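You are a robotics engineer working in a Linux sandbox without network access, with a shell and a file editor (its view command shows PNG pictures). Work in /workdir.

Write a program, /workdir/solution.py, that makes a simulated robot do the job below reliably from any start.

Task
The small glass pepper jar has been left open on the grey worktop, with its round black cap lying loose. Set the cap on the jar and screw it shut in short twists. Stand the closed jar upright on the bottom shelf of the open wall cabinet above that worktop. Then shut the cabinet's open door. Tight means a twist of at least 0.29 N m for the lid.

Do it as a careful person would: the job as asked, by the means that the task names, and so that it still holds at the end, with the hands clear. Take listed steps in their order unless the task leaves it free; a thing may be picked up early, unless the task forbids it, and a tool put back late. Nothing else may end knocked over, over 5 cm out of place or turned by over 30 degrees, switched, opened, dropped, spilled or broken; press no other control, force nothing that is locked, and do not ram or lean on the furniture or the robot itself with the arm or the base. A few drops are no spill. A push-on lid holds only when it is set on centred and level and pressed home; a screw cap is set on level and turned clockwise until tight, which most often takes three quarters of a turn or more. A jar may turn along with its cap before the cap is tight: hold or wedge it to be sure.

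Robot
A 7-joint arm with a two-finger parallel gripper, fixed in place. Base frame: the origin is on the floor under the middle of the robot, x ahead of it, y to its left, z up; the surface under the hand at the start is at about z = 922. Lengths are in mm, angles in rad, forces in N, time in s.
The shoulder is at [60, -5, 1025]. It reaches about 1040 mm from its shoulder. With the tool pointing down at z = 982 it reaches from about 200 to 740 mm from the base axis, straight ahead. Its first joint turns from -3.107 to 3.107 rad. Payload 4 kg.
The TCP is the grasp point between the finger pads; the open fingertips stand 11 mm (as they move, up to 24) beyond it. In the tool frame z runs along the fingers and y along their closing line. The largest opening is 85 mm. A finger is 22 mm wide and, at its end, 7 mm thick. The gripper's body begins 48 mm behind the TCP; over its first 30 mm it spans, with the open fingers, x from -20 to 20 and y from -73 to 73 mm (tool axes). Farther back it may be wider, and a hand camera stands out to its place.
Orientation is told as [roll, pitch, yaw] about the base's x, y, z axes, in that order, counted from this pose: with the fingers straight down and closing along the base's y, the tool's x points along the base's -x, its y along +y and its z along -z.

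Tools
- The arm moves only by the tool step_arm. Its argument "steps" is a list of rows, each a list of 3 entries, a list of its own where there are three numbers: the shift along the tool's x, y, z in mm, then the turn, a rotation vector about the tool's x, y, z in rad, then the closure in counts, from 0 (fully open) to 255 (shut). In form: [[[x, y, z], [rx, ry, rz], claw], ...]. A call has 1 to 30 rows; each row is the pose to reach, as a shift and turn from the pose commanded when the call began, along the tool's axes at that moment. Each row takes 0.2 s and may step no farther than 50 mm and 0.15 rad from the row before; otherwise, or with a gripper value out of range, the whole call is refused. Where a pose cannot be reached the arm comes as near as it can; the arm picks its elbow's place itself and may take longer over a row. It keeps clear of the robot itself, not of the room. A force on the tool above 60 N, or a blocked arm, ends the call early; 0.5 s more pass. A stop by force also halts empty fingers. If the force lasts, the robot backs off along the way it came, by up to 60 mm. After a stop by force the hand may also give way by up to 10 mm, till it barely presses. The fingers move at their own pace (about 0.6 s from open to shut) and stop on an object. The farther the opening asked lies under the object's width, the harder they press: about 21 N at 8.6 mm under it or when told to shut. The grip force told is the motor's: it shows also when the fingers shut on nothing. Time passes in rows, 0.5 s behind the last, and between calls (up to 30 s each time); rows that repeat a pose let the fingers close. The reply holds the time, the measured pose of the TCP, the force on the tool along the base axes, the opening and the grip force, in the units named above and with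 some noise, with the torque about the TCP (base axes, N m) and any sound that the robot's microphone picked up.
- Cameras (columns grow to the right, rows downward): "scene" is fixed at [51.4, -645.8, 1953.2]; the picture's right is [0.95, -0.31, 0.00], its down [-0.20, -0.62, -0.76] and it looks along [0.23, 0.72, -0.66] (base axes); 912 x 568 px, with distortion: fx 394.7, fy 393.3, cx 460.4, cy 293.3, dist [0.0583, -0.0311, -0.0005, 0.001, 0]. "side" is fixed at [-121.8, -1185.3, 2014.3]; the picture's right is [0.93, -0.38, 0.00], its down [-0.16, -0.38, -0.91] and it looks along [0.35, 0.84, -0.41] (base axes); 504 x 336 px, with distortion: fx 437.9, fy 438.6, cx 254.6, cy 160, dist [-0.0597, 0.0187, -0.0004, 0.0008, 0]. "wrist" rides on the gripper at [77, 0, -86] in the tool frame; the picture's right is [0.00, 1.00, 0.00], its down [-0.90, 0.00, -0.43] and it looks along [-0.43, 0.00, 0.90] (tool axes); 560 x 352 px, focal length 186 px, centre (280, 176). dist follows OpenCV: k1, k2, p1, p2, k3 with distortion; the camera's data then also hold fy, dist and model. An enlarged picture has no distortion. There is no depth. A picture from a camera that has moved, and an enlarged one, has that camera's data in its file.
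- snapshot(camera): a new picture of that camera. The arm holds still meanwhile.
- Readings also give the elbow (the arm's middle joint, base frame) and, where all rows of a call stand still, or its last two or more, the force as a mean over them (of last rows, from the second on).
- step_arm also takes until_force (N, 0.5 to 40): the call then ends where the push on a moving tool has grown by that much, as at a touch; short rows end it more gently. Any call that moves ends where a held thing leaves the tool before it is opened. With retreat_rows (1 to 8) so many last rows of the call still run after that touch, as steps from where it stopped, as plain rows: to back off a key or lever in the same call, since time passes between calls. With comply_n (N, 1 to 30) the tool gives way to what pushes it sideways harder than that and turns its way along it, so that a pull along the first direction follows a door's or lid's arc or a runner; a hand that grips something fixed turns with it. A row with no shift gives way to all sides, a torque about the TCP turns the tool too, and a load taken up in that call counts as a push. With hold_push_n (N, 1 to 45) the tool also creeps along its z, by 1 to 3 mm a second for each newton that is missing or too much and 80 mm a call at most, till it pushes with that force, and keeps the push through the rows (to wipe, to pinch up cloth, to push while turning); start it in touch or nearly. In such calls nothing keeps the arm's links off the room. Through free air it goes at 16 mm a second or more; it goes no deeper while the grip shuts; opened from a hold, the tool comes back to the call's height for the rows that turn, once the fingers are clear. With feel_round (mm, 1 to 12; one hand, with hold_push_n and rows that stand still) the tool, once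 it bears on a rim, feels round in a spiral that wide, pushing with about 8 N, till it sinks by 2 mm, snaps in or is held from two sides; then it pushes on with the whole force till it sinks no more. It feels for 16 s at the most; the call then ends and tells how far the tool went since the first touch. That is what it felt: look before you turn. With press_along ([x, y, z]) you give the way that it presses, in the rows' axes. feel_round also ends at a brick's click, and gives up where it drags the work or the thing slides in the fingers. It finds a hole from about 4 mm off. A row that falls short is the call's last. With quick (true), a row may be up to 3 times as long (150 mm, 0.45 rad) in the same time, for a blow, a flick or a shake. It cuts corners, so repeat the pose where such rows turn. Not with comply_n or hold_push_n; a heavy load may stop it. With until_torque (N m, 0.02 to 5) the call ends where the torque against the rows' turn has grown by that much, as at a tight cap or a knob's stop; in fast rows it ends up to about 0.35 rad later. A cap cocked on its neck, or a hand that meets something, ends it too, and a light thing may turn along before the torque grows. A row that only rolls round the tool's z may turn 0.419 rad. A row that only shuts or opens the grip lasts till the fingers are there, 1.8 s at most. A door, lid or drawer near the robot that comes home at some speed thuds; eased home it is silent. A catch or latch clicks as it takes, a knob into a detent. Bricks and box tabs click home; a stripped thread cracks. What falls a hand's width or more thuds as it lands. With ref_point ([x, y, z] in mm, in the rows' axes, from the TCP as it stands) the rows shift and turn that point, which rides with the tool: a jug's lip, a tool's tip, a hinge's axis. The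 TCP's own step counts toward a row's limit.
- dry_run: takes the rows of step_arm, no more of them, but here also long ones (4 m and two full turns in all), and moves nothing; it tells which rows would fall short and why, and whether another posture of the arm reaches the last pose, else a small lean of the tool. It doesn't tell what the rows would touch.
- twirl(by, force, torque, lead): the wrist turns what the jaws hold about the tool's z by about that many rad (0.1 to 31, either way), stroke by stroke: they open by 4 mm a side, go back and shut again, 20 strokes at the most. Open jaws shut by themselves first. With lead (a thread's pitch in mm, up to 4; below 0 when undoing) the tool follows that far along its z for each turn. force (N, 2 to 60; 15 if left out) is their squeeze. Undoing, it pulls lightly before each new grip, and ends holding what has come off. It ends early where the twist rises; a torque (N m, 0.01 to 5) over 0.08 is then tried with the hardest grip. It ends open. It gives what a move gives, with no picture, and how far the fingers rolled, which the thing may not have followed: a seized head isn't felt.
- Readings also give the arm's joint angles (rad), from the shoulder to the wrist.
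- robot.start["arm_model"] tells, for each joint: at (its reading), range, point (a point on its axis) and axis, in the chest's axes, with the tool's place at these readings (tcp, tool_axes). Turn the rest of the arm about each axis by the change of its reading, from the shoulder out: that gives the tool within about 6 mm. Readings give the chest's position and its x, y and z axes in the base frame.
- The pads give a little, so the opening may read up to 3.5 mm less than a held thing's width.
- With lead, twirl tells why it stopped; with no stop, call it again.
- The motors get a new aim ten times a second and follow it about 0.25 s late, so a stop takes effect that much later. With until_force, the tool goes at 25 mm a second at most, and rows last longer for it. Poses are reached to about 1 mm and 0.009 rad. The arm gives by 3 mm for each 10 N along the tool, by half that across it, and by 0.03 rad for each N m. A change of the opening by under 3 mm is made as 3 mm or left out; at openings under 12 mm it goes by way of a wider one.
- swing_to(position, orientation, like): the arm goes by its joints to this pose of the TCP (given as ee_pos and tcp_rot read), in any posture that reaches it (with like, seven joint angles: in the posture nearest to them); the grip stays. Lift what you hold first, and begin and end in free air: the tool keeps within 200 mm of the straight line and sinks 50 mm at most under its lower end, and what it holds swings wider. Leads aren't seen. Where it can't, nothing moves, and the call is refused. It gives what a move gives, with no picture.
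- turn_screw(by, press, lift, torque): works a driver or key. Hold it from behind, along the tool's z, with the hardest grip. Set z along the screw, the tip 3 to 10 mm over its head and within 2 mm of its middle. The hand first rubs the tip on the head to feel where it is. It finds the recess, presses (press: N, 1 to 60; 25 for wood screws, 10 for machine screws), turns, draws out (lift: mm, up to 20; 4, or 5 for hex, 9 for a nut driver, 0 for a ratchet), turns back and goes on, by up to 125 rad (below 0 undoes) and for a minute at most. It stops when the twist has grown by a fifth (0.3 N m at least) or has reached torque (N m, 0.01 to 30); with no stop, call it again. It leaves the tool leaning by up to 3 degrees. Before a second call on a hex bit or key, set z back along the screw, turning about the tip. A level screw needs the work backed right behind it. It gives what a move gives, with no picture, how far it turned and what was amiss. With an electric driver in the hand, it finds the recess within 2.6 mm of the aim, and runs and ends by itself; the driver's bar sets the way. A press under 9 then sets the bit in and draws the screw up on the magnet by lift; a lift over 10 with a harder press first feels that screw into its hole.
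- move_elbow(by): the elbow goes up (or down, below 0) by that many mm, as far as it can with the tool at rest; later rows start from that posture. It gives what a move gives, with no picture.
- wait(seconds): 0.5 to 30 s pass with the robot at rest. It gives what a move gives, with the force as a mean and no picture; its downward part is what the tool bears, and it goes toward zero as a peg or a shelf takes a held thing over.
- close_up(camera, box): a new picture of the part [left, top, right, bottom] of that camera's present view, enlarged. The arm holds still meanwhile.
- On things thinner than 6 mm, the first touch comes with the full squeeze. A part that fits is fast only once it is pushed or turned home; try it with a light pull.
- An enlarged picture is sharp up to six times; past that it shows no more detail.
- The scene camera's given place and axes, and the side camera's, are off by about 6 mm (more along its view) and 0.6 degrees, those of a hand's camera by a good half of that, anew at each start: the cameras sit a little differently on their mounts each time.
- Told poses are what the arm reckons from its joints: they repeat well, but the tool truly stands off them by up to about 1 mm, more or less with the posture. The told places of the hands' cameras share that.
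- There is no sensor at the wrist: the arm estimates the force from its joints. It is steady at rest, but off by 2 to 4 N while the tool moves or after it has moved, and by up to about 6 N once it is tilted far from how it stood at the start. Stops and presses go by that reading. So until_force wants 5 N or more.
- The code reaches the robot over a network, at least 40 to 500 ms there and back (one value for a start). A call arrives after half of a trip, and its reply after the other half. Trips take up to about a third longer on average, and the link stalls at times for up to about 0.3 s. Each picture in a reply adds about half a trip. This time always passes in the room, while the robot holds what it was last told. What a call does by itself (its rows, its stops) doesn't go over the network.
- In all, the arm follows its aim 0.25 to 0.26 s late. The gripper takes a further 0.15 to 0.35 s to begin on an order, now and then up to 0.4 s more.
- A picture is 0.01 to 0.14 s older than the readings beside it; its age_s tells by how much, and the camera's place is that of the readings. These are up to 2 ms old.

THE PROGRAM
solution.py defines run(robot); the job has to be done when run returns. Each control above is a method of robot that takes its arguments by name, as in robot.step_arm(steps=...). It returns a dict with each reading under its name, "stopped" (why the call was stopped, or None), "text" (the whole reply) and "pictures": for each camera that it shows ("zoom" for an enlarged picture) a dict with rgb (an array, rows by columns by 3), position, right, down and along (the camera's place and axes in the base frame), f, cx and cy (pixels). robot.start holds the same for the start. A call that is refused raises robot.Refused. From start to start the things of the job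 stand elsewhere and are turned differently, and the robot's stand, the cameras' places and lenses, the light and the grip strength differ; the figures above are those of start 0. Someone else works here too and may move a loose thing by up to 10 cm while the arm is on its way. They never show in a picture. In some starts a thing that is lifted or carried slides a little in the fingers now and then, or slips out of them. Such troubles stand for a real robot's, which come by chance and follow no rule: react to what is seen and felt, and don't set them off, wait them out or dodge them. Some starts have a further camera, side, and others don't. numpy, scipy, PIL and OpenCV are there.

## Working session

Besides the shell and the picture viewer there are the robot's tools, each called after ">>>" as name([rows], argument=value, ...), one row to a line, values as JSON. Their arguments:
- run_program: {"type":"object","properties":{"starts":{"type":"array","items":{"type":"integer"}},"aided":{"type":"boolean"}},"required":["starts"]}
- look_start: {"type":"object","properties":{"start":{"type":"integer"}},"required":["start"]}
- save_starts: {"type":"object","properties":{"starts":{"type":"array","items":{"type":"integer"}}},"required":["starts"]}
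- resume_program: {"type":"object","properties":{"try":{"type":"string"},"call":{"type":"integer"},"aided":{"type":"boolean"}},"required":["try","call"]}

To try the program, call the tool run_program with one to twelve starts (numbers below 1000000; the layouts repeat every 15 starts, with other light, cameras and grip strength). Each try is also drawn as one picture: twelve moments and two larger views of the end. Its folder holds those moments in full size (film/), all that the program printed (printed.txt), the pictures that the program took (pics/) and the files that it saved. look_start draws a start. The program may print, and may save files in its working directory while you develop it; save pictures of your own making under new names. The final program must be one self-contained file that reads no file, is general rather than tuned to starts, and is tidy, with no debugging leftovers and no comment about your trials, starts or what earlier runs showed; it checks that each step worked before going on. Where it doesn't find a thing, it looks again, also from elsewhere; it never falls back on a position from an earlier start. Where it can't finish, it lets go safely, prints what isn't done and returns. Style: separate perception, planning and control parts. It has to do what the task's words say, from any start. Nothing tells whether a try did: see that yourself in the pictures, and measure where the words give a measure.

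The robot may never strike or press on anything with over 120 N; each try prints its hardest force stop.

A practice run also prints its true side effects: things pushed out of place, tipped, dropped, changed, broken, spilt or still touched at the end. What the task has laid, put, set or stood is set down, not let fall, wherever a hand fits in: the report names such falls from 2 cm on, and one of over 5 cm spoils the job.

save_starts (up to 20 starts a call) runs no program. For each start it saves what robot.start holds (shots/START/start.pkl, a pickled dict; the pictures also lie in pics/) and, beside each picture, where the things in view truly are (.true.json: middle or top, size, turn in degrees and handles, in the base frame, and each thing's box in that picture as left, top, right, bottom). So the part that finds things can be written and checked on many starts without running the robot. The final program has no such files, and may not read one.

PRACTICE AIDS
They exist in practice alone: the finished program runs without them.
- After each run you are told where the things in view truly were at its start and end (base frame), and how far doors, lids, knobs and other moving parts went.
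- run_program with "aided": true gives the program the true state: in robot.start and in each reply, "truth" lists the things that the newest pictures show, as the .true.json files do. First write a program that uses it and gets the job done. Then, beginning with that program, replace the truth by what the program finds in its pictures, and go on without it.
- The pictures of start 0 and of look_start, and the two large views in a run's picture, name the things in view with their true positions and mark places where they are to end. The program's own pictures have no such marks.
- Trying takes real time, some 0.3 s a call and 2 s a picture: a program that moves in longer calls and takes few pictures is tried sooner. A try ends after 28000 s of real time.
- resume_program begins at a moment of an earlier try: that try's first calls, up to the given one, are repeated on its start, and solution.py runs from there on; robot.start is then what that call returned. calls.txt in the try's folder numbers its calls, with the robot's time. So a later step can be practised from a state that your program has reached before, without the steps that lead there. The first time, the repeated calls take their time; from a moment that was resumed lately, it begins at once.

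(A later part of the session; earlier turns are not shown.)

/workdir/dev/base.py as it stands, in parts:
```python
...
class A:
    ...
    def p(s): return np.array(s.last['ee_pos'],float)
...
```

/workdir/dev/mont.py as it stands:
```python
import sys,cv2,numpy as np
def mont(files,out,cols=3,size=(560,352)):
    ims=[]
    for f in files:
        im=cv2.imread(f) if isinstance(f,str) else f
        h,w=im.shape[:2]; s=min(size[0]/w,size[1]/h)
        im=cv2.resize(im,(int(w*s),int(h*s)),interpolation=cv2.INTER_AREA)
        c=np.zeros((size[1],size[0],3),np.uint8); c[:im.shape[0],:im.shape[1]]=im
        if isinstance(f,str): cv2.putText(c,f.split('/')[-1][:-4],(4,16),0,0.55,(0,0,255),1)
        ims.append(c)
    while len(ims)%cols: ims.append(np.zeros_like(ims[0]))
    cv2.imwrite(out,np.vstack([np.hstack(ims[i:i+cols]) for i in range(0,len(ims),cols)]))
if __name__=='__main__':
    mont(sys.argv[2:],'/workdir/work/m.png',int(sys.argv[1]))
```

```bash
cd /workdir && cat > dev/data.py <<'EOF'
import pickle,json,glob,os,numpy as np
def starts(): return sorted(int(os.path.basename(d)) for d in glob.glob('/workdir/shots/*'))
def load(s): return pickle.load(open(f'/workdir/shots/{s}/start.pkl','rb'))
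def truth(s):
    seen={}
    for f in glob.glob(f'/workdir/shots/{s}/pics/*.true.json'):
        for t in json.load(open(f))['things']: seen[t['name']]=t
    return seen
def frame(s):
    d=truth(s)['near wall cabinet left door']; p=np.array(d['pivot']); v=p[:2]-np.array(d['centre'][:2])
    yaw=np.arctan2(v[1],v[0])-np.arctan2(9,277)
    return p[0],p[1],round(yaw/np.pi*36)*np.pi/36
def K2B(fr,P):
    P=np.asarray(P,float); c,s=np.cos(fr[2]),np.sin(fr[2])
    return np.stack([fr[0]+c*P[...,0]-s*P[...,1],fr[1]+s*P[...,0]+c*P[...,1],P[...,2]],-1)
def B2K(fr,P):
    P=np.asarray(P,float); c,s=np.cos(fr[2]),np.sin(fr[2]); x=P[...,0]-fr[0]; y=P[...,1]-fr[1]
    return np.stack([c*x+s*y,-s*x+c*y,P[...,2]],-1)
def proj(c,P):
    d=np.asarray(P,float)-c['position']; z=d@np.array(c['along']); x=d@np.array(c['right'])/z; y=d@np.array(c['down'])/z
    if 'dist' in c:
        k1,k2,p1,p2,k3=c['dist']; r=x*x+y*y; g=1+r*(k1+r*(k2+r*k3))
        x,y=x*g+2*p1*x*y+p2*(r+2*x*x),y*g+p1*(r+2*y*y)+2*p2*x*y
    return np.stack([c['f']*x+c['cx'],c.get('fy',c['f'])*y+c['cy']],-1)
def ray(c,uv):
    import cv2
    K=np.array([[c['f'],0,c['cx']],[0,c.get('fy',c['f']),c['cy']],[0,0,1]])
    n=cv2.undistortPoints(np.array(uv,float).reshape(-1,1,2),K,np.array(c.get('dist',[0]*5),float)).reshape(-1,2)
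    return n[:,:1]*c['right']+n[:,1:]*c['down']+c['along']
def onz(c,uv,z):
    d=ray(c,uv); return c['position']+d*((z-c['position'][2])/d[:,2:])
EOF
python3 - <<'EOF'
import sys; sys.path.insert(0,'/workdir/dev')
from data import *
np.set_printoptions(precision=1,suppress=True,linewidth=160)
for s in sorted(starts(),key=lambda s:(s%15,s)):
    d=load(s); t=truth(s); fr=frame(s); c=d['pictures']['scene']
    print(s,s%15,np.array(fr)*[1,1,57.3],'jar',B2K(fr,t['spice jar']['centre']),t['spice jar']['yaw'],'lid',B2K(fr,t['lid']['centre']) if 'lid' in t else None,d['ee_pos'][:2],c['position'],c['f'],len(d['pictures']),d['pictures']['side']['position'] if 'side' in d['pictures'] else '')
EOF
```

```text
0 0 [725. 246.   0.] jar [-110. -300.  972.] -155.0 lid [-175. -346.  931.] [371.8, -37.4] [  51.4 -645.8 1953.2] 394.7 3 [ -121.8 -1185.3  2014.3]
15 0 [725. 246.   0.] jar [-110. -300.  972.] -155.0 lid [-175. -346.  931.] [372.2, -37.4] [-242.5 -837.8 2247. ] 771.4 3 [ 423.4 1301.9 1835.5]
1 1 [775. 196.   0.] jar [ -66. -634.  972.] -138.0 lid [-175. -346.  931.] [491.1, 73.2] [ 222.9 -647.5 1952.6] 389.1 3 [-108.5 -962.7 2258.5]
16 1 [775. 196.   0.] jar [ -66. -634.  972.] -138.0 lid [-175. -346.  931.] [492.0, 73.1] [ 221.  -646.9 1952.1] 438.0 3 [  -51.9 -1142.7  2135.9]
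2 2 [675. 296.   0.] jar [  18. -545.  972.] -29.0 lid [-175. -346.  931.] [370.7, -49.8] [    0.4 -1159.   2110.9] 725.9 3 [ -409.  -1559.6  1724.7]
17 2 [675. 296.   0.] jar [  18. -545.  972.] -29.0 lid [-175. -346.  931.] [370.8, -49.8] [-433.7 -842.1 2062. ] 771.4 3 [  273.1 -1277.   2061.9]
3002 2 [675. 296.   0.] jar [  18. -545.  972.] -29.0 lid [-175. -346.  931.] [371.4, -49.6] [ -119.4 -1028.8  2181.4] 739.6 3 [ -850.6 -1708.4  1842. ]
3 3 [ 757. -339.  -45.] jar [ -44.5 -304.8  972. ] 37.0 lid None [490.2, 82.6] [-593.8 -746.4 2259.8] 771.4 3 [-1123.6 -1077.8  1966.2]
18 3 [ 757. -339.  -45.] jar [ -44.5 -304.8  972. ] 37.0 lid None [489.9, 82.8] [-702.6 -543.8 2175.9] 771.4 3 [-1674.5  -938.6  1716.9]
4 4 [ 793. -233.  -45.] jar [   9.2 -323.1  972. ] 43.0 lid [-175.4 -346.5  931. ] [371.0, -48.3] [-580.5 -818.9 2210.3] 771.4 3 [ 231.6  488.  2209.2]
19 4 [ 793. -233.  -45.] jar [   9.2 -323.1  972. ] 43.0 lid [-175.4 -346.5  931. ] [370.7, -48.0] [-773.6 -785.6 1979.2] 771.4 3 [-1612.7  -902.   1898.7]
5 5 [725. 246.   0.] jar [  -8. -474.  972.] 119.0 lid [-175. -346.  931.] [491.8, -85.0] [ -196.5 -1027.7  2131.6] 771.4 3 [  554.6 -1289.4  2131.5]
20 5 [725. 246.   0.] jar [  -8. -474.  972.] 119.0 lid [-175. -346.  931.] [491.6, -84.6] [   -4.  -1048.9  2249.6] 771.4 3 [  705.8 -1168.2  2249.6]
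6 6 [775. 196.   0.] jar [  25. -402.  972.] -114.0 lid [-175. -346.  931.] [489.0, -97.2] [-278.  -890.8 2166.8] 771.4 3 [  382.6 -1300.3  2166.4]
21 6 [775. 196.   0.] jar [  25. -402.  972.] -114.0 lid [-175. -346.  931.] [488.7, -96.6] [  201.9 -1330.2  2065.3] 771.4 3 [ -623.  -1408.8  1689.1]
2001 6 [775. 196.   0.] jar [  25. -402.  972.] -114.0 lid [-175. -346.  931.] [489.1, -96.8] [  52.9 -647.1 1952.8] 455.3 3 [  197.3 -1150.1  2273.5]
7 7 [725. 246.   0.] jar [-147. -445.  972.] 141.0 lid [-175. -346.  931.] [491.1, -84.6] [-363.9 -889.6 2088.5] 771.4 3 [  334.7 -1335.7  2049. ]
22 7 [725. 246.   0.] jar [-147. -445.  972.] 141.0 lid [-175. -346.  931.] [491.7, -84.4] [   76.9 -1225.9  2102.9] 771.4 3 [ -448.9 -1042.9  1756.2]
8 8 [725. 346.   0.] jar [ -36. -393.  972.] -90.0 lid [-175. -346.  931.] [373.5, 3.7] [   -9.7 -1151.8  2005.3] 771.4 3 [-355.3  704.3 1724.1]
23 8 [725. 346.   0.] jar [ -36. -393.  972.] -90.0 lid [-175. -346.  931.] [373.9, 3.9] [-238.8  612.5 2046.6] 702.1 3 [ 140.2 -945.6 2312.5]
9 9 [725. 246.   0.] jar [  62. -404.  972.] -120.0 lid [-175. -346.  931.] [370.7, -50.6] [  246.5 -1233.1  2168.4] 771.4 3 [ -730.3 -1187.8  1930.9]
24 9 [725. 246.   0.] jar [  62. -404.  972.] -120.0 lid [-175. -346.  931.] [370.5, -50.4] [  50.5 -496.6 1952.3] 411.5 3 [ -169.9 -1179.8  1971.7]
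5004 9 [725. 246.   0.] jar [  62. -404.  972.] -120.0 lid [-175. -346.  931.] [370.9, -50.3] [  52.8 -498.3 1952.3] 456.2 3 [  207.7 -1151.2  2246.9]
10 10 [725. 246.   0.] jar [-135. -561.  972.] 143.0 lid [-175. -346.  931.] [486.4, -108.9] [  -49.8 -1045.3  2224.2] 704.9 3 [  676.  -1197.   2224.2]
25 10 [725. 246.   0.] jar [-135. -561.  972.] 143.0 lid [-175. -346.  931.] [486.5, -108.7] [ -217.  -1096.3  2031.7] 719.2 3 [  593.8 -1351.4  2031.7]
1000 10 [725. 246.   0.] jar [-135. -561.  972.] 143.0 lid [-175. -346.  931.] [486.6, -109.0] [  -75.1 -1192.8  2033. ] 714.6 3 [ -669.8 -1106.3  2143.1]
11 11 [725. 246.   0.] jar [ -74. -401.  972.] -127.0 lid [-175. -346.  931.] [370.3, -53.2] [  52.1 -496.  1953.3] 419.0 3 [  203.8 -1238.2  2147.4]
26 11 [725. 246.   0.] jar [ -74. -401.  972.] -127.0 lid [-175. -346.  931.] [370.5, -53.1] [   71.5 -1051.7  2286.2] 771.4 3 [ 519.2 1015.5 1573.3]
12 12 [ 793. -233.  -45.] jar [  50.9 -371.9  972. ] 67.0 lid [-175.4 -346.5  931. ] [492.8, -77.1] [-1198.8 -1016.3  1708.4] 771.4 3 [ 298.7 2013.  1901.6]
27 12 [ 793. -233.  -45.] jar [  50.9 -371.9  972. ] 67.0 lid [-175.4 -346.5  931. ] [493.1, -77.2] [-661.  -657.1 2190.4] 771.4 3 [-937.4 -742.  1594.8]
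13 13 [725. 246.   0.] jar [ -98. -601.  972.] 54.0 lid [-175. -346.  931.] [484.9, -114.8] [  137.2 -1244.6  2105.3] 686.0 3 [ -397.9 -1145.1  1626.9]
28 13 [725. 246.   0.] jar [ -98. -601.  972.] 54.0 lid [-175. -346.  931.] [484.9, -114.8] [-403.7 -872.2 2053.2] 723.4 3 [  304.9 -1324.8  2053.2]
4003 13 [725. 246.   0.] jar [ -98. -601.  972.] 54.0 lid [-175. -346.  931.] [485.2, -115.1] [ -572.3 -1163.6  2213.6] 771.4 3 [   -4.  -1235.1  2032.9]
14 14 [725. 246.   0.] jar [-144. -528.  972.] 179.0 lid [-175. -346.  931.] [488.2, -102.3] [-323.2 -992.8 2034.1] 740.4 3 [  444.2 -1353.7  2034.2]
29 14 [725. 246.   0.] jar [-144. -528.  972.] 179.0 lid [-175. -346.  931.] [488.0, -102.6] [ -487.2 -1161.3  2313.8] 771.4 3 [  457.4 -1303.4  2111.6]
```

```bash
cd /workdir && cat > dev/ortho.py <<'EOF'
import sys; sys.path.insert(0,'/workdir/dev')
from data import *; import cv2
def warp(c,fr,G):
    B=K2B(fr,G); uv=proj(c,B).astype(np.float32); d=B-c['position']; z=d@c['along']
    ok=(z>50)&(np.linalg.norm(d,axis=-1)<z*(1.9 if 'dist' in c else 3))&(uv[...,0]>1)&(uv[...,1]>1)&(uv[...,0]<c['rgb'].shape[1]-2)&(uv[...,1]<c['rgb'].shape[0]-2)
    im=cv2.remap(c['rgb'],uv[...,0],uv[...,1],cv2.INTER_LINEAR).astype(np.float32); im[~ok]=np.nan; return im
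def med(G,cams=('scene','side'),sel=None):
    ims=[]
    for s in starts():
        d=load(s)
        for n in cams:
            c=d['pictures'][n]
            if sel and not sel(B2K(frame(s),c['position'])): continue
            ims.append(warp(c,frame(s),G).astype(np.float16))
    out=np.zeros(G.shape,np.uint8); A=np.array(ims)
    for i in range(0,G.shape[0],50): out[i:i+50]=np.nan_to_num(np.nanmedian(A[:,i:i+50].astype(np.float32),0))
    return out[...,::-1].copy()
def grid(im,us,vs,step=100):
    for i,u in enumerate(us):
        if u%step==0: cv2.line(im,(i,0),(i,8),(0,0,255),1); cv2.putText(im,str(int(u)),(i-16,20),0,0.35,(0,0,255),1)
    for j,v in enumerate(vs):
        if v%step==0:
            cv2.line(im,(0,j),(8,j),(0,0,255),1); cv2.putText(im,str(int(v)),(10,j+4),0,0.35,(0,0,255),1)
            for i,u in enumerate(us):
                if u%step==0: im[j,i]=(0,0,255); im[j,max(i-1,0):i+2]=(0,0,255); im[max(j-1,0):j+2,i]=(0,0,255)
    return im
if __name__=='__main__':
    import warnings; warnings.simplefilter('ignore')
    ys=np.arange(500,-1400,-2.); xs=np.arange(400,-900,-2.)
    Y,X=np.meshgrid(ys,xs); a=grid(med(np.stack([X,Y,X*0+922],-1)),ys,xs)
    zs=np.arange(2200,900,-2.); Y,Z=np.meshgrid(ys,zs); b=grid(med(np.stack([Y*0+20,Y,Z],-1),sel=lambda p:p[1]<-300),ys,zs)
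    cv2.imwrite('/workdir/work/m.png',np.hstack([a,b]))
EOF
python3 dev/ortho.py
```

```text
(no output)
```

View /workdir/work/m.png

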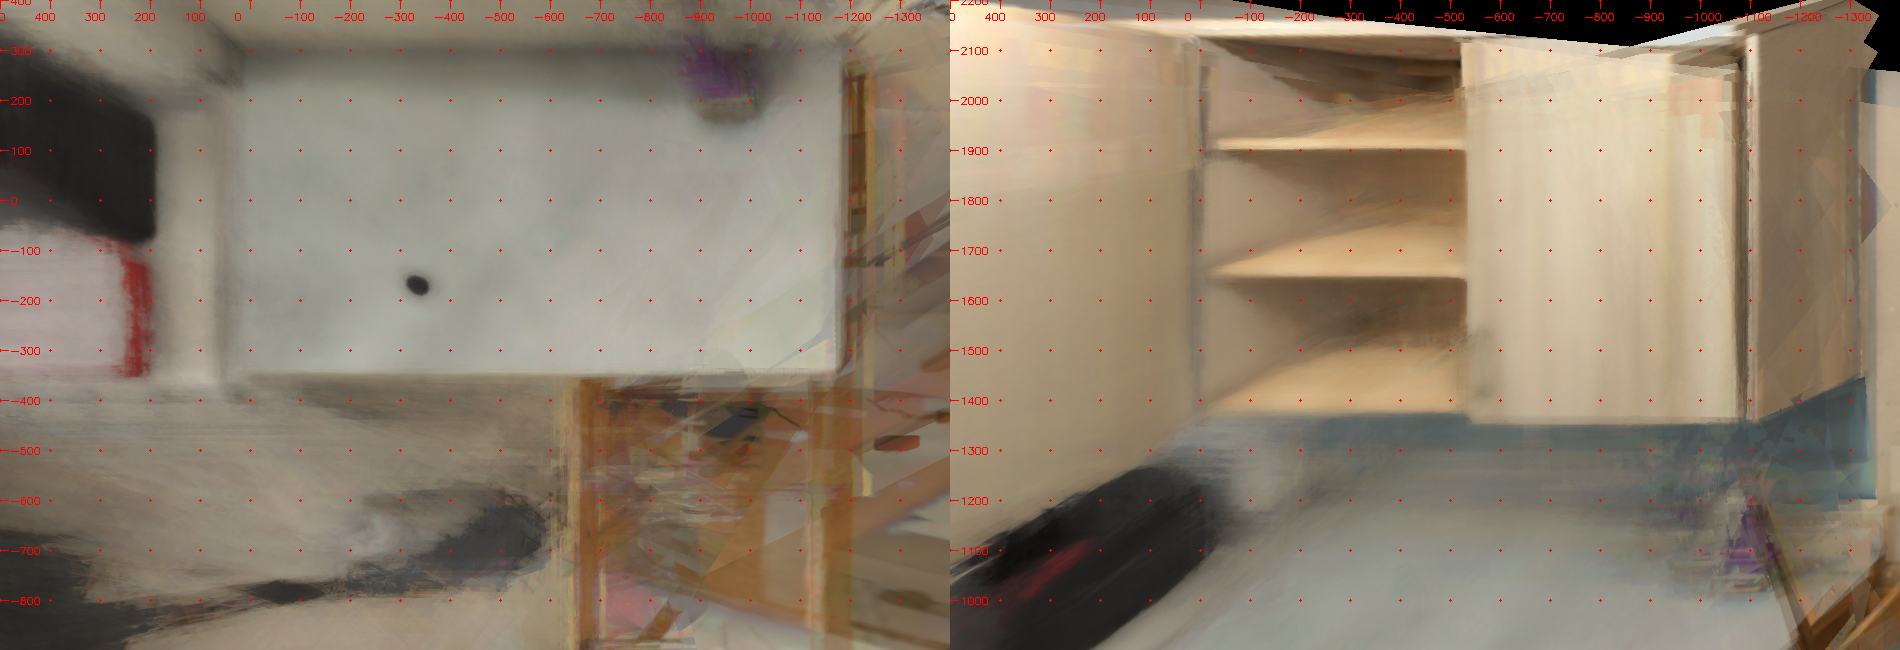

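```bash
cd /workdir && python3 - <<'EOF'
import sys; sys.path.insert(0,'/workdir/dev')
from data import *; import cv2
from mont import mont
np.set_printoptions(precision=0,suppress=True,linewidth=160)
def tri(obs,K=True):
    A=np.zeros((3,3));b=np.zeros(3);L=[]
    for s,uv in obs:
        c=load(s)['pictures']['scene']; d=ray(c,uv)[0]; o=np.array(c['position'])
        if K: fr=frame(s); e=B2K(fr,o+d); o=B2K(fr,o); d=e-o
        d/=np.linalg.norm(d); M=np.eye(3)-np.outer(d,d); A+=M;b+=M@o;L.append((M,o))
    p=np.linalg.solve(A,b); return p,np.array([np.linalg.norm(M@(p-o)) for M,o in L])
print('mast foot',tri([(0,(358,417)),(2,(300,505)),(9,(250,517)),(13,(280,465)),(11,(311,505))],False))
print('mast head',tri([(0,(312,205)),(2,(270,205)),(4,(135,300)),(12,(137,222)),(5,(215,252)),(11,(230,268))],False))
print('mug base',tri([(0,(673,205)),(1,(443,143)),(6,(651,216)),(8,(694,248)),(11,(650,226))]))
print('glass base',tri([(0,(735,237)),(1,(501,158)),(6,(731,237)),(7,(725,235)),(11,(719,255))]))
print('eggcup base',tri([(0,(764,276)),(1,(534,190)),(6,(773,277)),(11,(762,299))]))
print('handle top',tri([(0,(803,283)),(1,(560,194)),(6,(812,273)),(8,(754,273)),(12,(577,227))]))
print('handle bottom',tri([(0,(765,333)),(1,(548,248)),(6,(792,336)),(8,(742,345)),(12,(575,283))]))
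print('bag corner top',tri([(4,(600,290)),(8,(591,307)),(12,(480,340)),(2,(585,267))]))
print('bag handle',tri([(8,(520,262)),(12,(447,305))]))
print('shelf fl',tri([(0,(594,208)),(1,(375,160)),(6,(558,230)),(8,(598,248)),(12,(477,264)),(11,(567,232))]))
print('shelf2 fl',tri([(0,(620,107)),(1,(351,47)),(6,(568,107)),(8,(605,124)),(12,(477,166)),(11,(588,123))]))
ims=[]
for s,box in ((4,(330,250,480,440)),(8,(400,270,550,480)),(12,(300,230,430,400)),(14,(490,240,640,440))):
    im=load(s)['pictures']['scene']['rgb'][box[1]:box[3],box[0]:box[2],::-1]; ims.append(cv2.resize(im,None,fx=3,fy=3,interpolation=cv2.INTER_CUBIC))
for s,n in ((23,'scene'),(15,'side'),(26,'side'),(4,'side')): ims.append(load(s)['pictures'][n]['rgb'][...,::-1].copy())
mont(ims,'work/m.png',4,(420,380))
EOF
```

```text
mast foot (array([-53., 161., 762.]), array([ 5., 20., 27.,  2., 12.]))
mast head (array([ -16.,  143., 1562.]), array([ 7., 11., 15., 10., 11.,  6.]))
mug base (array([ 250.,  -88., 1381.]), array([10.,  3., 13.,  3., 11.]))
glass base (array([ 267., -282., 1394.]), array([ 9.,  7., 21.,  6., 10.]))
eggcup base (array([ 164., -448., 1417.]), array([ 9., 11., 14., 11.]))
handle top (array([   6., -590., 1552.]), array([12.,  6., 10.,  5.,  3.]))
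handle bottom (array([   4., -591., 1432.]), array([10.,  7., 12.,  8.,  3.]))
bag corner top (array([ 152.,  208., 1117.]), array([14., 11.,  3., 10.]))
bag handle (array([  24.,  278., 1227.]), array([41., 41.]))
shelf fl (array([  38.,  -17., 1385.]), array([16., 13., 12., 13., 12., 13.]))
shelf2 fl (array([  40.,  -10., 1658.]), array([13.,  7., 11.,  6.,  9.,  9.]))
```

View /workdir/work/m.png

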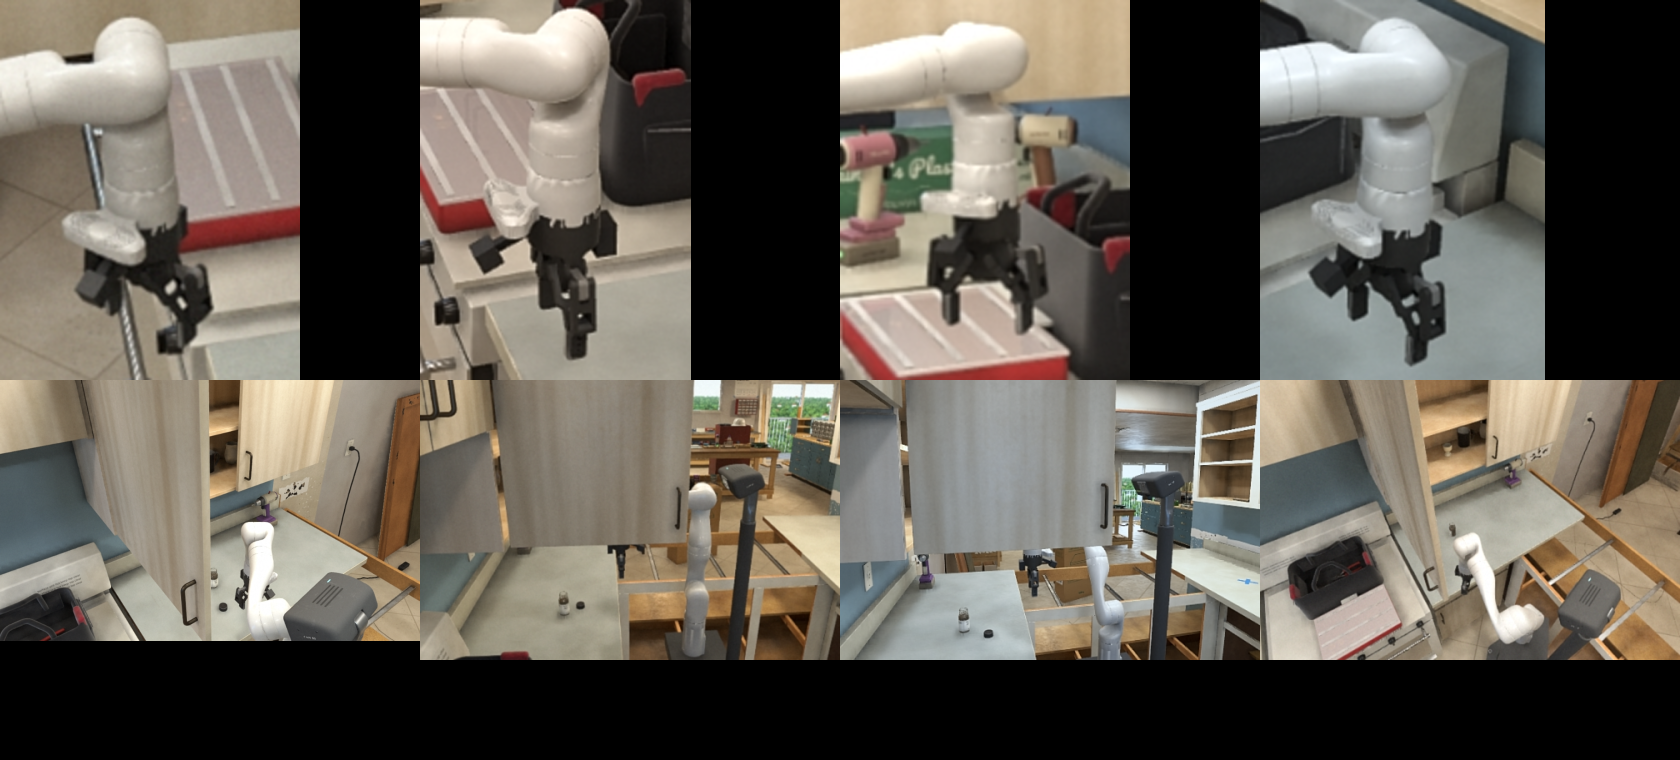

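```bash
cd /workdir; ls; ls dev runs work; cat dev/base.py; cat dev/kin.py; cat dev/data.py
```

```text
dev
pics
runs
shots
solution.py
start0
work
dev:
base.py
data.py
e1.py
e2.py
e3.py
e4.py
e5.py
e6.py
e7.py
e8.py
kin.py
mont.py
ortho.py

runs:
002_start0
003_start0
004_start0
005_start0
006_start0
007_start0
008_start0
009_start0
010_start0

work:
m.png
scene0.png
scene1.png
scene2.png
scene3.png
wrist.png
import numpy as np, cv2, pickle, time
from scipy.spatial.transform import Rotation as Rot
VERB=[1]
R0=np.diag([-1.,1.,-1.])
def rpy2R(r): return Rot.from_euler('xyz',r).as_matrix()@R0
def R2rpy(R): return Rot.from_matrix(R@R0).as_euler('xyz')
def down(yaw): return rpy2R([0,0,yaw])
class A:
    def __init__(s,robot):
        s.r=robot; s.last=robot.start; s.claw=0; s.n=0
    @property
    def p(s): return np.array(s.last['ee_pos'],float)
    @property
    def R(s): return rpy2R(s.last['tcp_rot'])
    def log(s,tag,full=False):
        l=s.last
        if VERB[0]: print(tag,'t',l['clock'],'p',l['ee_pos'],'r',l['tcp_rot'],'F',l['ft_force'],'M',l['moment'],'w',l['gripper_width'],'g',l['grip_force'],'q',l.get('joint angles'),'STOP' if l['stopped'] else '',l['stopped'] or '')
        if full: print('   TEXT',l['text'].replace('\n',' | '))
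    def step(s,rows,tag='',full=False,**k):
        s.last=s.r.step_arm(steps=rows,**k); s.log(tag,full); return s.last
    def move(s,p,R=None,claw=None,v=40,w=0.12,tag='move',hold=0,full=False,**k):
        if R is None: R=s.R
        if claw is not None: s.claw=claw
        d=s.R.T@(np.array(p)-s.p); rv=Rot.from_matrix(s.R.T@R).as_rotvec()
        n=max(1,int(np.ceil(max(np.linalg.norm(d)/v,np.linalg.norm(rv)/w))))
        if n+hold>30:
            s.move(s.p+0.5*(np.array(p)-s.p),s.R@Rot.from_rotvec(rv/2).as_matrix(),v=v,w=w,tag=tag,**k)
            if s.last['stopped']: return s.last
            return s.move(p,R,v=v,w=w,tag=tag,hold=hold,**k)
        rows=[[list(map(float,d*i/n)),list(map(float,rv*i/n)),int(s.claw)] for i in range(1,n+1)]
        rows+=[rows[-1]]*hold
        return s.step(rows,tag,full,**k)
    def grip(s,c,tag='grip'):
        s.claw=c
        return s.step([[[0,0,0],[0,0,0],int(c)]]*2,tag)
def thing(rep,name):
    for t in rep.get('truth',[]):
        if t['name']==name: return t
import numpy as np
from scipy.spatial.transform import Rotation as Rot
def rotm(a,t):
    K=np.array([[0,-a[2],a[1]],[a[2],0,-a[0]],[-a[1],a[0],0]]); return np.eye(3)+np.sin(t)*K+(1-np.cos(t))*K@K
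class Kin:
    def __init__(s,start):
        m=start['arm_model']; c=np.array(start['chest position'])
        s.at=np.array(m['at']); s.lim=np.array(m['range']); s.P=np.array(m['point'])+c
        s.A=np.array(m['axis']); s.A/=np.linalg.norm(s.A,axis=1)[:,None]
        s.tcp=np.array(m['tcp'])+c; s.R=Rot.from_matrix(np.array(m['tool_axes']).T).as_matrix()
    def fk(s,q):
        R=np.eye(3); t=np.zeros(3); P=[];A=[]
        for i in range(7):
            P.append(R@s.P[i]+t); A.append(R@s.A[i])
            Ri=rotm(s.A[i],q[i]-s.at[i]); t=t+R@(s.P[i]-Ri@s.P[i]); R=R@Ri
        return R@s.tcp+t,R@s.R,np.array(P),np.array(A)
    def jac(s,q):
        p,R,P,A=s.fk(q); return p,R,np.vstack([np.cross(A,p-P).T/1000,A.T])
    def ik(s,q,p,R,it=20):
        q=np.array(q,float)
        for _ in range(it):
            p0,R0_,J=s.jac(q); e=np.r_[(p-p0)/1000,Rot.from_matrix(R@R0_.T).as_rotvec()]
            if np.linalg.norm(e)<1e-5: break
            dq=J.T@np.linalg.solve(J@J.T+1e-5*np.eye(6),e); q+=dq*min(1,0.3/np.abs(dq).max())
        return q
    def track(s,q,p,R,n=20):
        p0,R0_,_,_=s.fk(q); rv=Rot.from_matrix(R0_.T@R).as_rotvec()
        for i in range(1,n+1): q=s.ik(q,p0+(p-p0)*i/n,R0_@Rot.from_rotvec(rv*i/n).as_matrix())
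        return q
import pickle,json,glob,os,numpy as np
def starts(): return sorted(int(os.path.basename(d)) for d in glob.glob('/workdir/shots/*'))
def load(s): return pickle.load(open(f'/workdir/shots/{s}/start.pkl','rb'))
def truth(s):
    seen={}
    for f in glob.glob(f'/workdir/shots/{s}/pics/*.true.json'):
        for t in json.load(open(f))['things']: seen[t['name']]=t
    return seen
def frame(s):
    d=truth(s)['near wall cabinet left door']; p=np.array(d['pivot']); v=p[:2]-np.array(d['centre'][:2])
    yaw=np.arctan2(v[1],v[0])-np.arctan2(9,277)
    return p[0],p[1],round(yaw/np.pi*36)*np.pi/36
def K2B(fr,P):
    P=np.asarray(P,float); c,s=np.cos(fr[2]),np.sin(fr[2])
    return np.stack([fr[0]+c*P[...,0]-s*P[...,1],fr[1]+s*P[...,0]+c*P[...,1],P[...,2]],-1)
def B2K(fr,P):
    P=np.asarray(P,float); c,s=np.cos(fr[2]),np.sin(fr[2]); x=P[...,0]-fr[0]; y=P[...,1]-fr[1]
    return np.stack([c*x+s*y,-s*x+c*y,P[...,2]],-1)
def proj(c,P):
    d=np.asarray(P,float)-c['position']; z=d@np.array(c['along']); x=d@np.array(c['right'])/z; y=d@np.array(c['down'])/z
    if 'dist' in c:
        k1,k2,p1,p2,k3=c['dist']; r=x*x+y*y; g=1+r*(k1+r*(k2+r*k3))
        x,y=x*g+2*p1*x*y+p2*(r+2*x*x),y*g+p1*(r+2*y*y)+2*p2*x*y
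    return np.stack([c['f']*x+c['cx'],c.get('fy',c['f'])*y+c['cy']],-1)
def ray(c,uv):
    import cv2
    K=np.array([[c['f'],0,c['cx']],[0,c.get('fy',c['f']),c['cy']],[0,0,1]])
    n=cv2.undistortPoints(np.array(uv,float).reshape(-1,1,2),K,np.array(c.get('dist',[0]*5),float)).reshape(-1,2)
    return n[:,:1]*c['right']+n[:,1:]*c['down']+c['along']
def onz(c,uv,z):
    d=ray(c,uv); return c['position']+d*((z-c['position'][2])/d[:,2:])
```

```bash
cd /workdir; cat dev/e8.py; cat dev/ortho.py; cat dev/mont.py; ls shots/0 shots/0/pics; cat shots/0/pics/000_scene.true.json | head -150
```

```text
def tr(robot,a=None,cam='wrist'):
    r=robot.snapshot(camera=cam)
    j=thing(r,'spice jar'); l=thing(r,'lid')
    if j and l: print('     TRUTH jar',j['centre'],j['yaw'],j['tilt'],'lid',l['centre'],l['yaw'],l['tilt'],'rel',(l['yaw']-j['yaw'])%360)
    else: print('     TRUTH',j,l)
    return j,l
def level(a,g):
    z=a.R[:,2]; rv=np.cross(z,[0,0,-1.])*g
    return a.R.T@rv
def run(robot):
    a=A(robot); a.claw=0
    j,l=tr(robot); c=np.array(l['centre'])
    claw=0; LD=[]
    for push in (45,55):
        a.move([c[0],c[1],1010],down(4.2),claw=claw); a.move([c[0],c[1],1000],down(4.2))
        a.move([c[0],c[1],950],v=3,until_force=6)
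        tr(robot)
        a.step([[[0,0,0],[0,0,0],claw]]*6,'push',hold_push_n=40)
        M=[];F=[];RX=[]
        for i in range(3):
            dz=float(np.clip((push-a.last['ft_force'][2])*0.4,-2,4))
            a.step([[[0,0,dz],list(level(a,0.7)),claw]])
        VERB[0]=0
        for i in range(16):
            dz=float(np.clip((push-a.last['ft_force'][2])*0.25,-2,1))
            a.step([[[0,0,dz],list(level(a,0.4)+[0,0,0.12]),claw]]); M.append(a.last['moment'][2]); F.append(a.last['ft_force'][2])
            if a.last['stopped']: print(a.last['stopped']); break
            if i%4==3:
                print('   ',a.last['ee_pos'],a.last['tcp_rot'],a.last['ft_force'],a.last['gripper_width']); tr(robot,cam='scene' if i==7 else 'wrist')
        VERB[0]=1
        print('PUSH',push,M,np.mean(M),np.mean(F),RX); LD+=M
        a.step([[[0,0,-push*0.8*k/5],[0,0,0],claw] for k in range(1,6)],'up')
        a.step([[[0,0,-30],[0,0,0],claw]],'up')
        j,l=tr(robot); c=np.array(j['centre'])
import sys; sys.path.insert(0,'/workdir/dev')
from data import *; import cv2
def warp(c,fr,G):
    B=K2B(fr,G); uv=proj(c,B).astype(np.float32); d=B-c['position']; z=d@c['along']
    ok=(z>50)&(np.linalg.norm(d,axis=-1)<z*(1.9 if 'dist' in c else 3))&(uv[...,0]>1)&(uv[...,1]>1)&(uv[...,0]<c['rgb'].shape[1]-2)&(uv[...,1]<c['rgb'].shape[0]-2)
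    im=cv2.remap(c['rgb'],uv[...,0],uv[...,1],cv2.INTER_LINEAR).astype(np.float32); im[~ok]=np.nan; return im
def med(G,cams=('scene','side'),sel=None):
    ims=[]
    for s in starts():
        d=load(s)
        for n in cams:
            c=d['pictures'][n]
            if sel and not sel(B2K(frame(s),c['position'])): continue
            ims.append(warp(c,frame(s),G).astype(np.float16))
    out=np.zeros(G.shape,np.uint8); A=np.array(ims)
    for i in range(0,G.shape[0],50): out[i:i+50]=np.nan_to_num(np.nanmedian(A[:,i:i+50].astype(np.float32),0))
    return out[...,::-1].copy()
def grid(im,us,vs,step=100):
    for i,u in enumerate(us):
        if u%step==0: cv2.line(im,(i,0),(i,8),(0,0,255),1); cv2.putText(im,str(int(u)),(i-16,20),0,0.35,(0,0,255),1)
    for j,v in enumerate(vs):
        if v%step==0:
            cv2.line(im,(0,j),(8,j),(0,0,255),1); cv2.putText(im,str(int(v)),(10,j+4),0,0.35,(0,0,255),1)
            for i,u in enumerate(us):
                if u%step==0: im[j,i]=(0,0,255); im[j,max(i-1,0):i+2]=(0,0,255); im[max(j-1,0):j+2,i]=(0,0,255)
    return im
if __name__=='__main__':
    import warnings; warnings.simplefilter('ignore')
    ys=np.arange(500,-1400,-2.); xs=np.arange(400,-900,-2.)
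    Y,X=np.meshgrid(ys,xs); a=grid(med(np.stack([X,Y,X*0+922],-1)),ys,xs)
    zs=np.arange(2200,900,-2.); Y,Z=np.meshgrid(ys,zs); b=grid(med(np.stack([Y*0+20,Y,Z],-1),sel=lambda p:p[1]<-300),ys,zs)
    cv2.imwrite('/workdir/work/m.png',np.hstack([a,b]))
import sys,cv2,numpy as np
def mont(files,out,cols=3,size=(560,352)):
    ims=[]
    for f in files:
        im=cv2.imread(f) if isinstance(f,str) else f
        h,w=im.shape[:2]; s=min(size[0]/w,size[1]/h)
        im=cv2.resize(im,(int(w*s),int(h*s)),interpolation=cv2.INTER_AREA)
        c=np.zeros((size[1],size[0],3),np.uint8); c[:im.shape[0],:im.shape[1]]=im
        if isinstance(f,str): cv2.putText(c,f.split('/')[-1][:-4],(4,16),0,0.55,(0,0,255),1)
        ims.append(c)
    while len(ims)%cols: ims.append(np.zeros_like(ims[0]))
    cv2.imwrite(out,np.vstack([np.hstack(ims[i:i+cols]) for i in range(0,len(ims),cols)]))
if __name__=='__main__':
    mont(sys.argv[2:],'/workdir/work/m.png',int(sys.argv[1]))
shots/0:
pics
start.pkl

shots/0/pics:
000_scene.json
000_scene.png
000_scene.true.json
000_side.json
000_side.png
000_side.true.json
000_wrist.json
000_wrist.png
000_wrist.true.json
{"time_s": 0.0, "things": [{"name": "spice jar", "centre": [615.0, -54.0, 972.0], "size": [43.0, 43.0, 100.0], "yaw": -155.0, "tilt": 0, "foot_top_z": [922.0, 1022.0], "box": [567, 363, 586, 393]}, {"name": "near wall cabinet left door", "centre": [448.0, 237.0, 1748.0], "handles": [[208.0, 278.0, 1488.0]], "moves": "turns", "axis": [0.0, 0.0, -1.0], "pivot": [725.0, 246.0, 1368.0], "now": 90.0, "shut_open": [0.0, 100.0], "box": [371, -12, 640, 246]}, {"name": "lid", "centre": [550.0, -100.0, 931.0], "size": [39.0, 39.0, 18.0], "yaw": 0.0, "tilt": 0, "foot_top_z": [922.0, 940.0], "box": [557, 397, 570, 411]}, {"name": "near base cabinet drawer",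 "centre": [612.0, -48.0, 772.0], "handles": [[405.0, -47.0, 794.0]], "moves": "slides", "axis": [-1.0, 0.0, 0.0], "now": 0.0, "shut_open": [0.0, 360.0], "box": [499, 407, 519, 447]}]}
```

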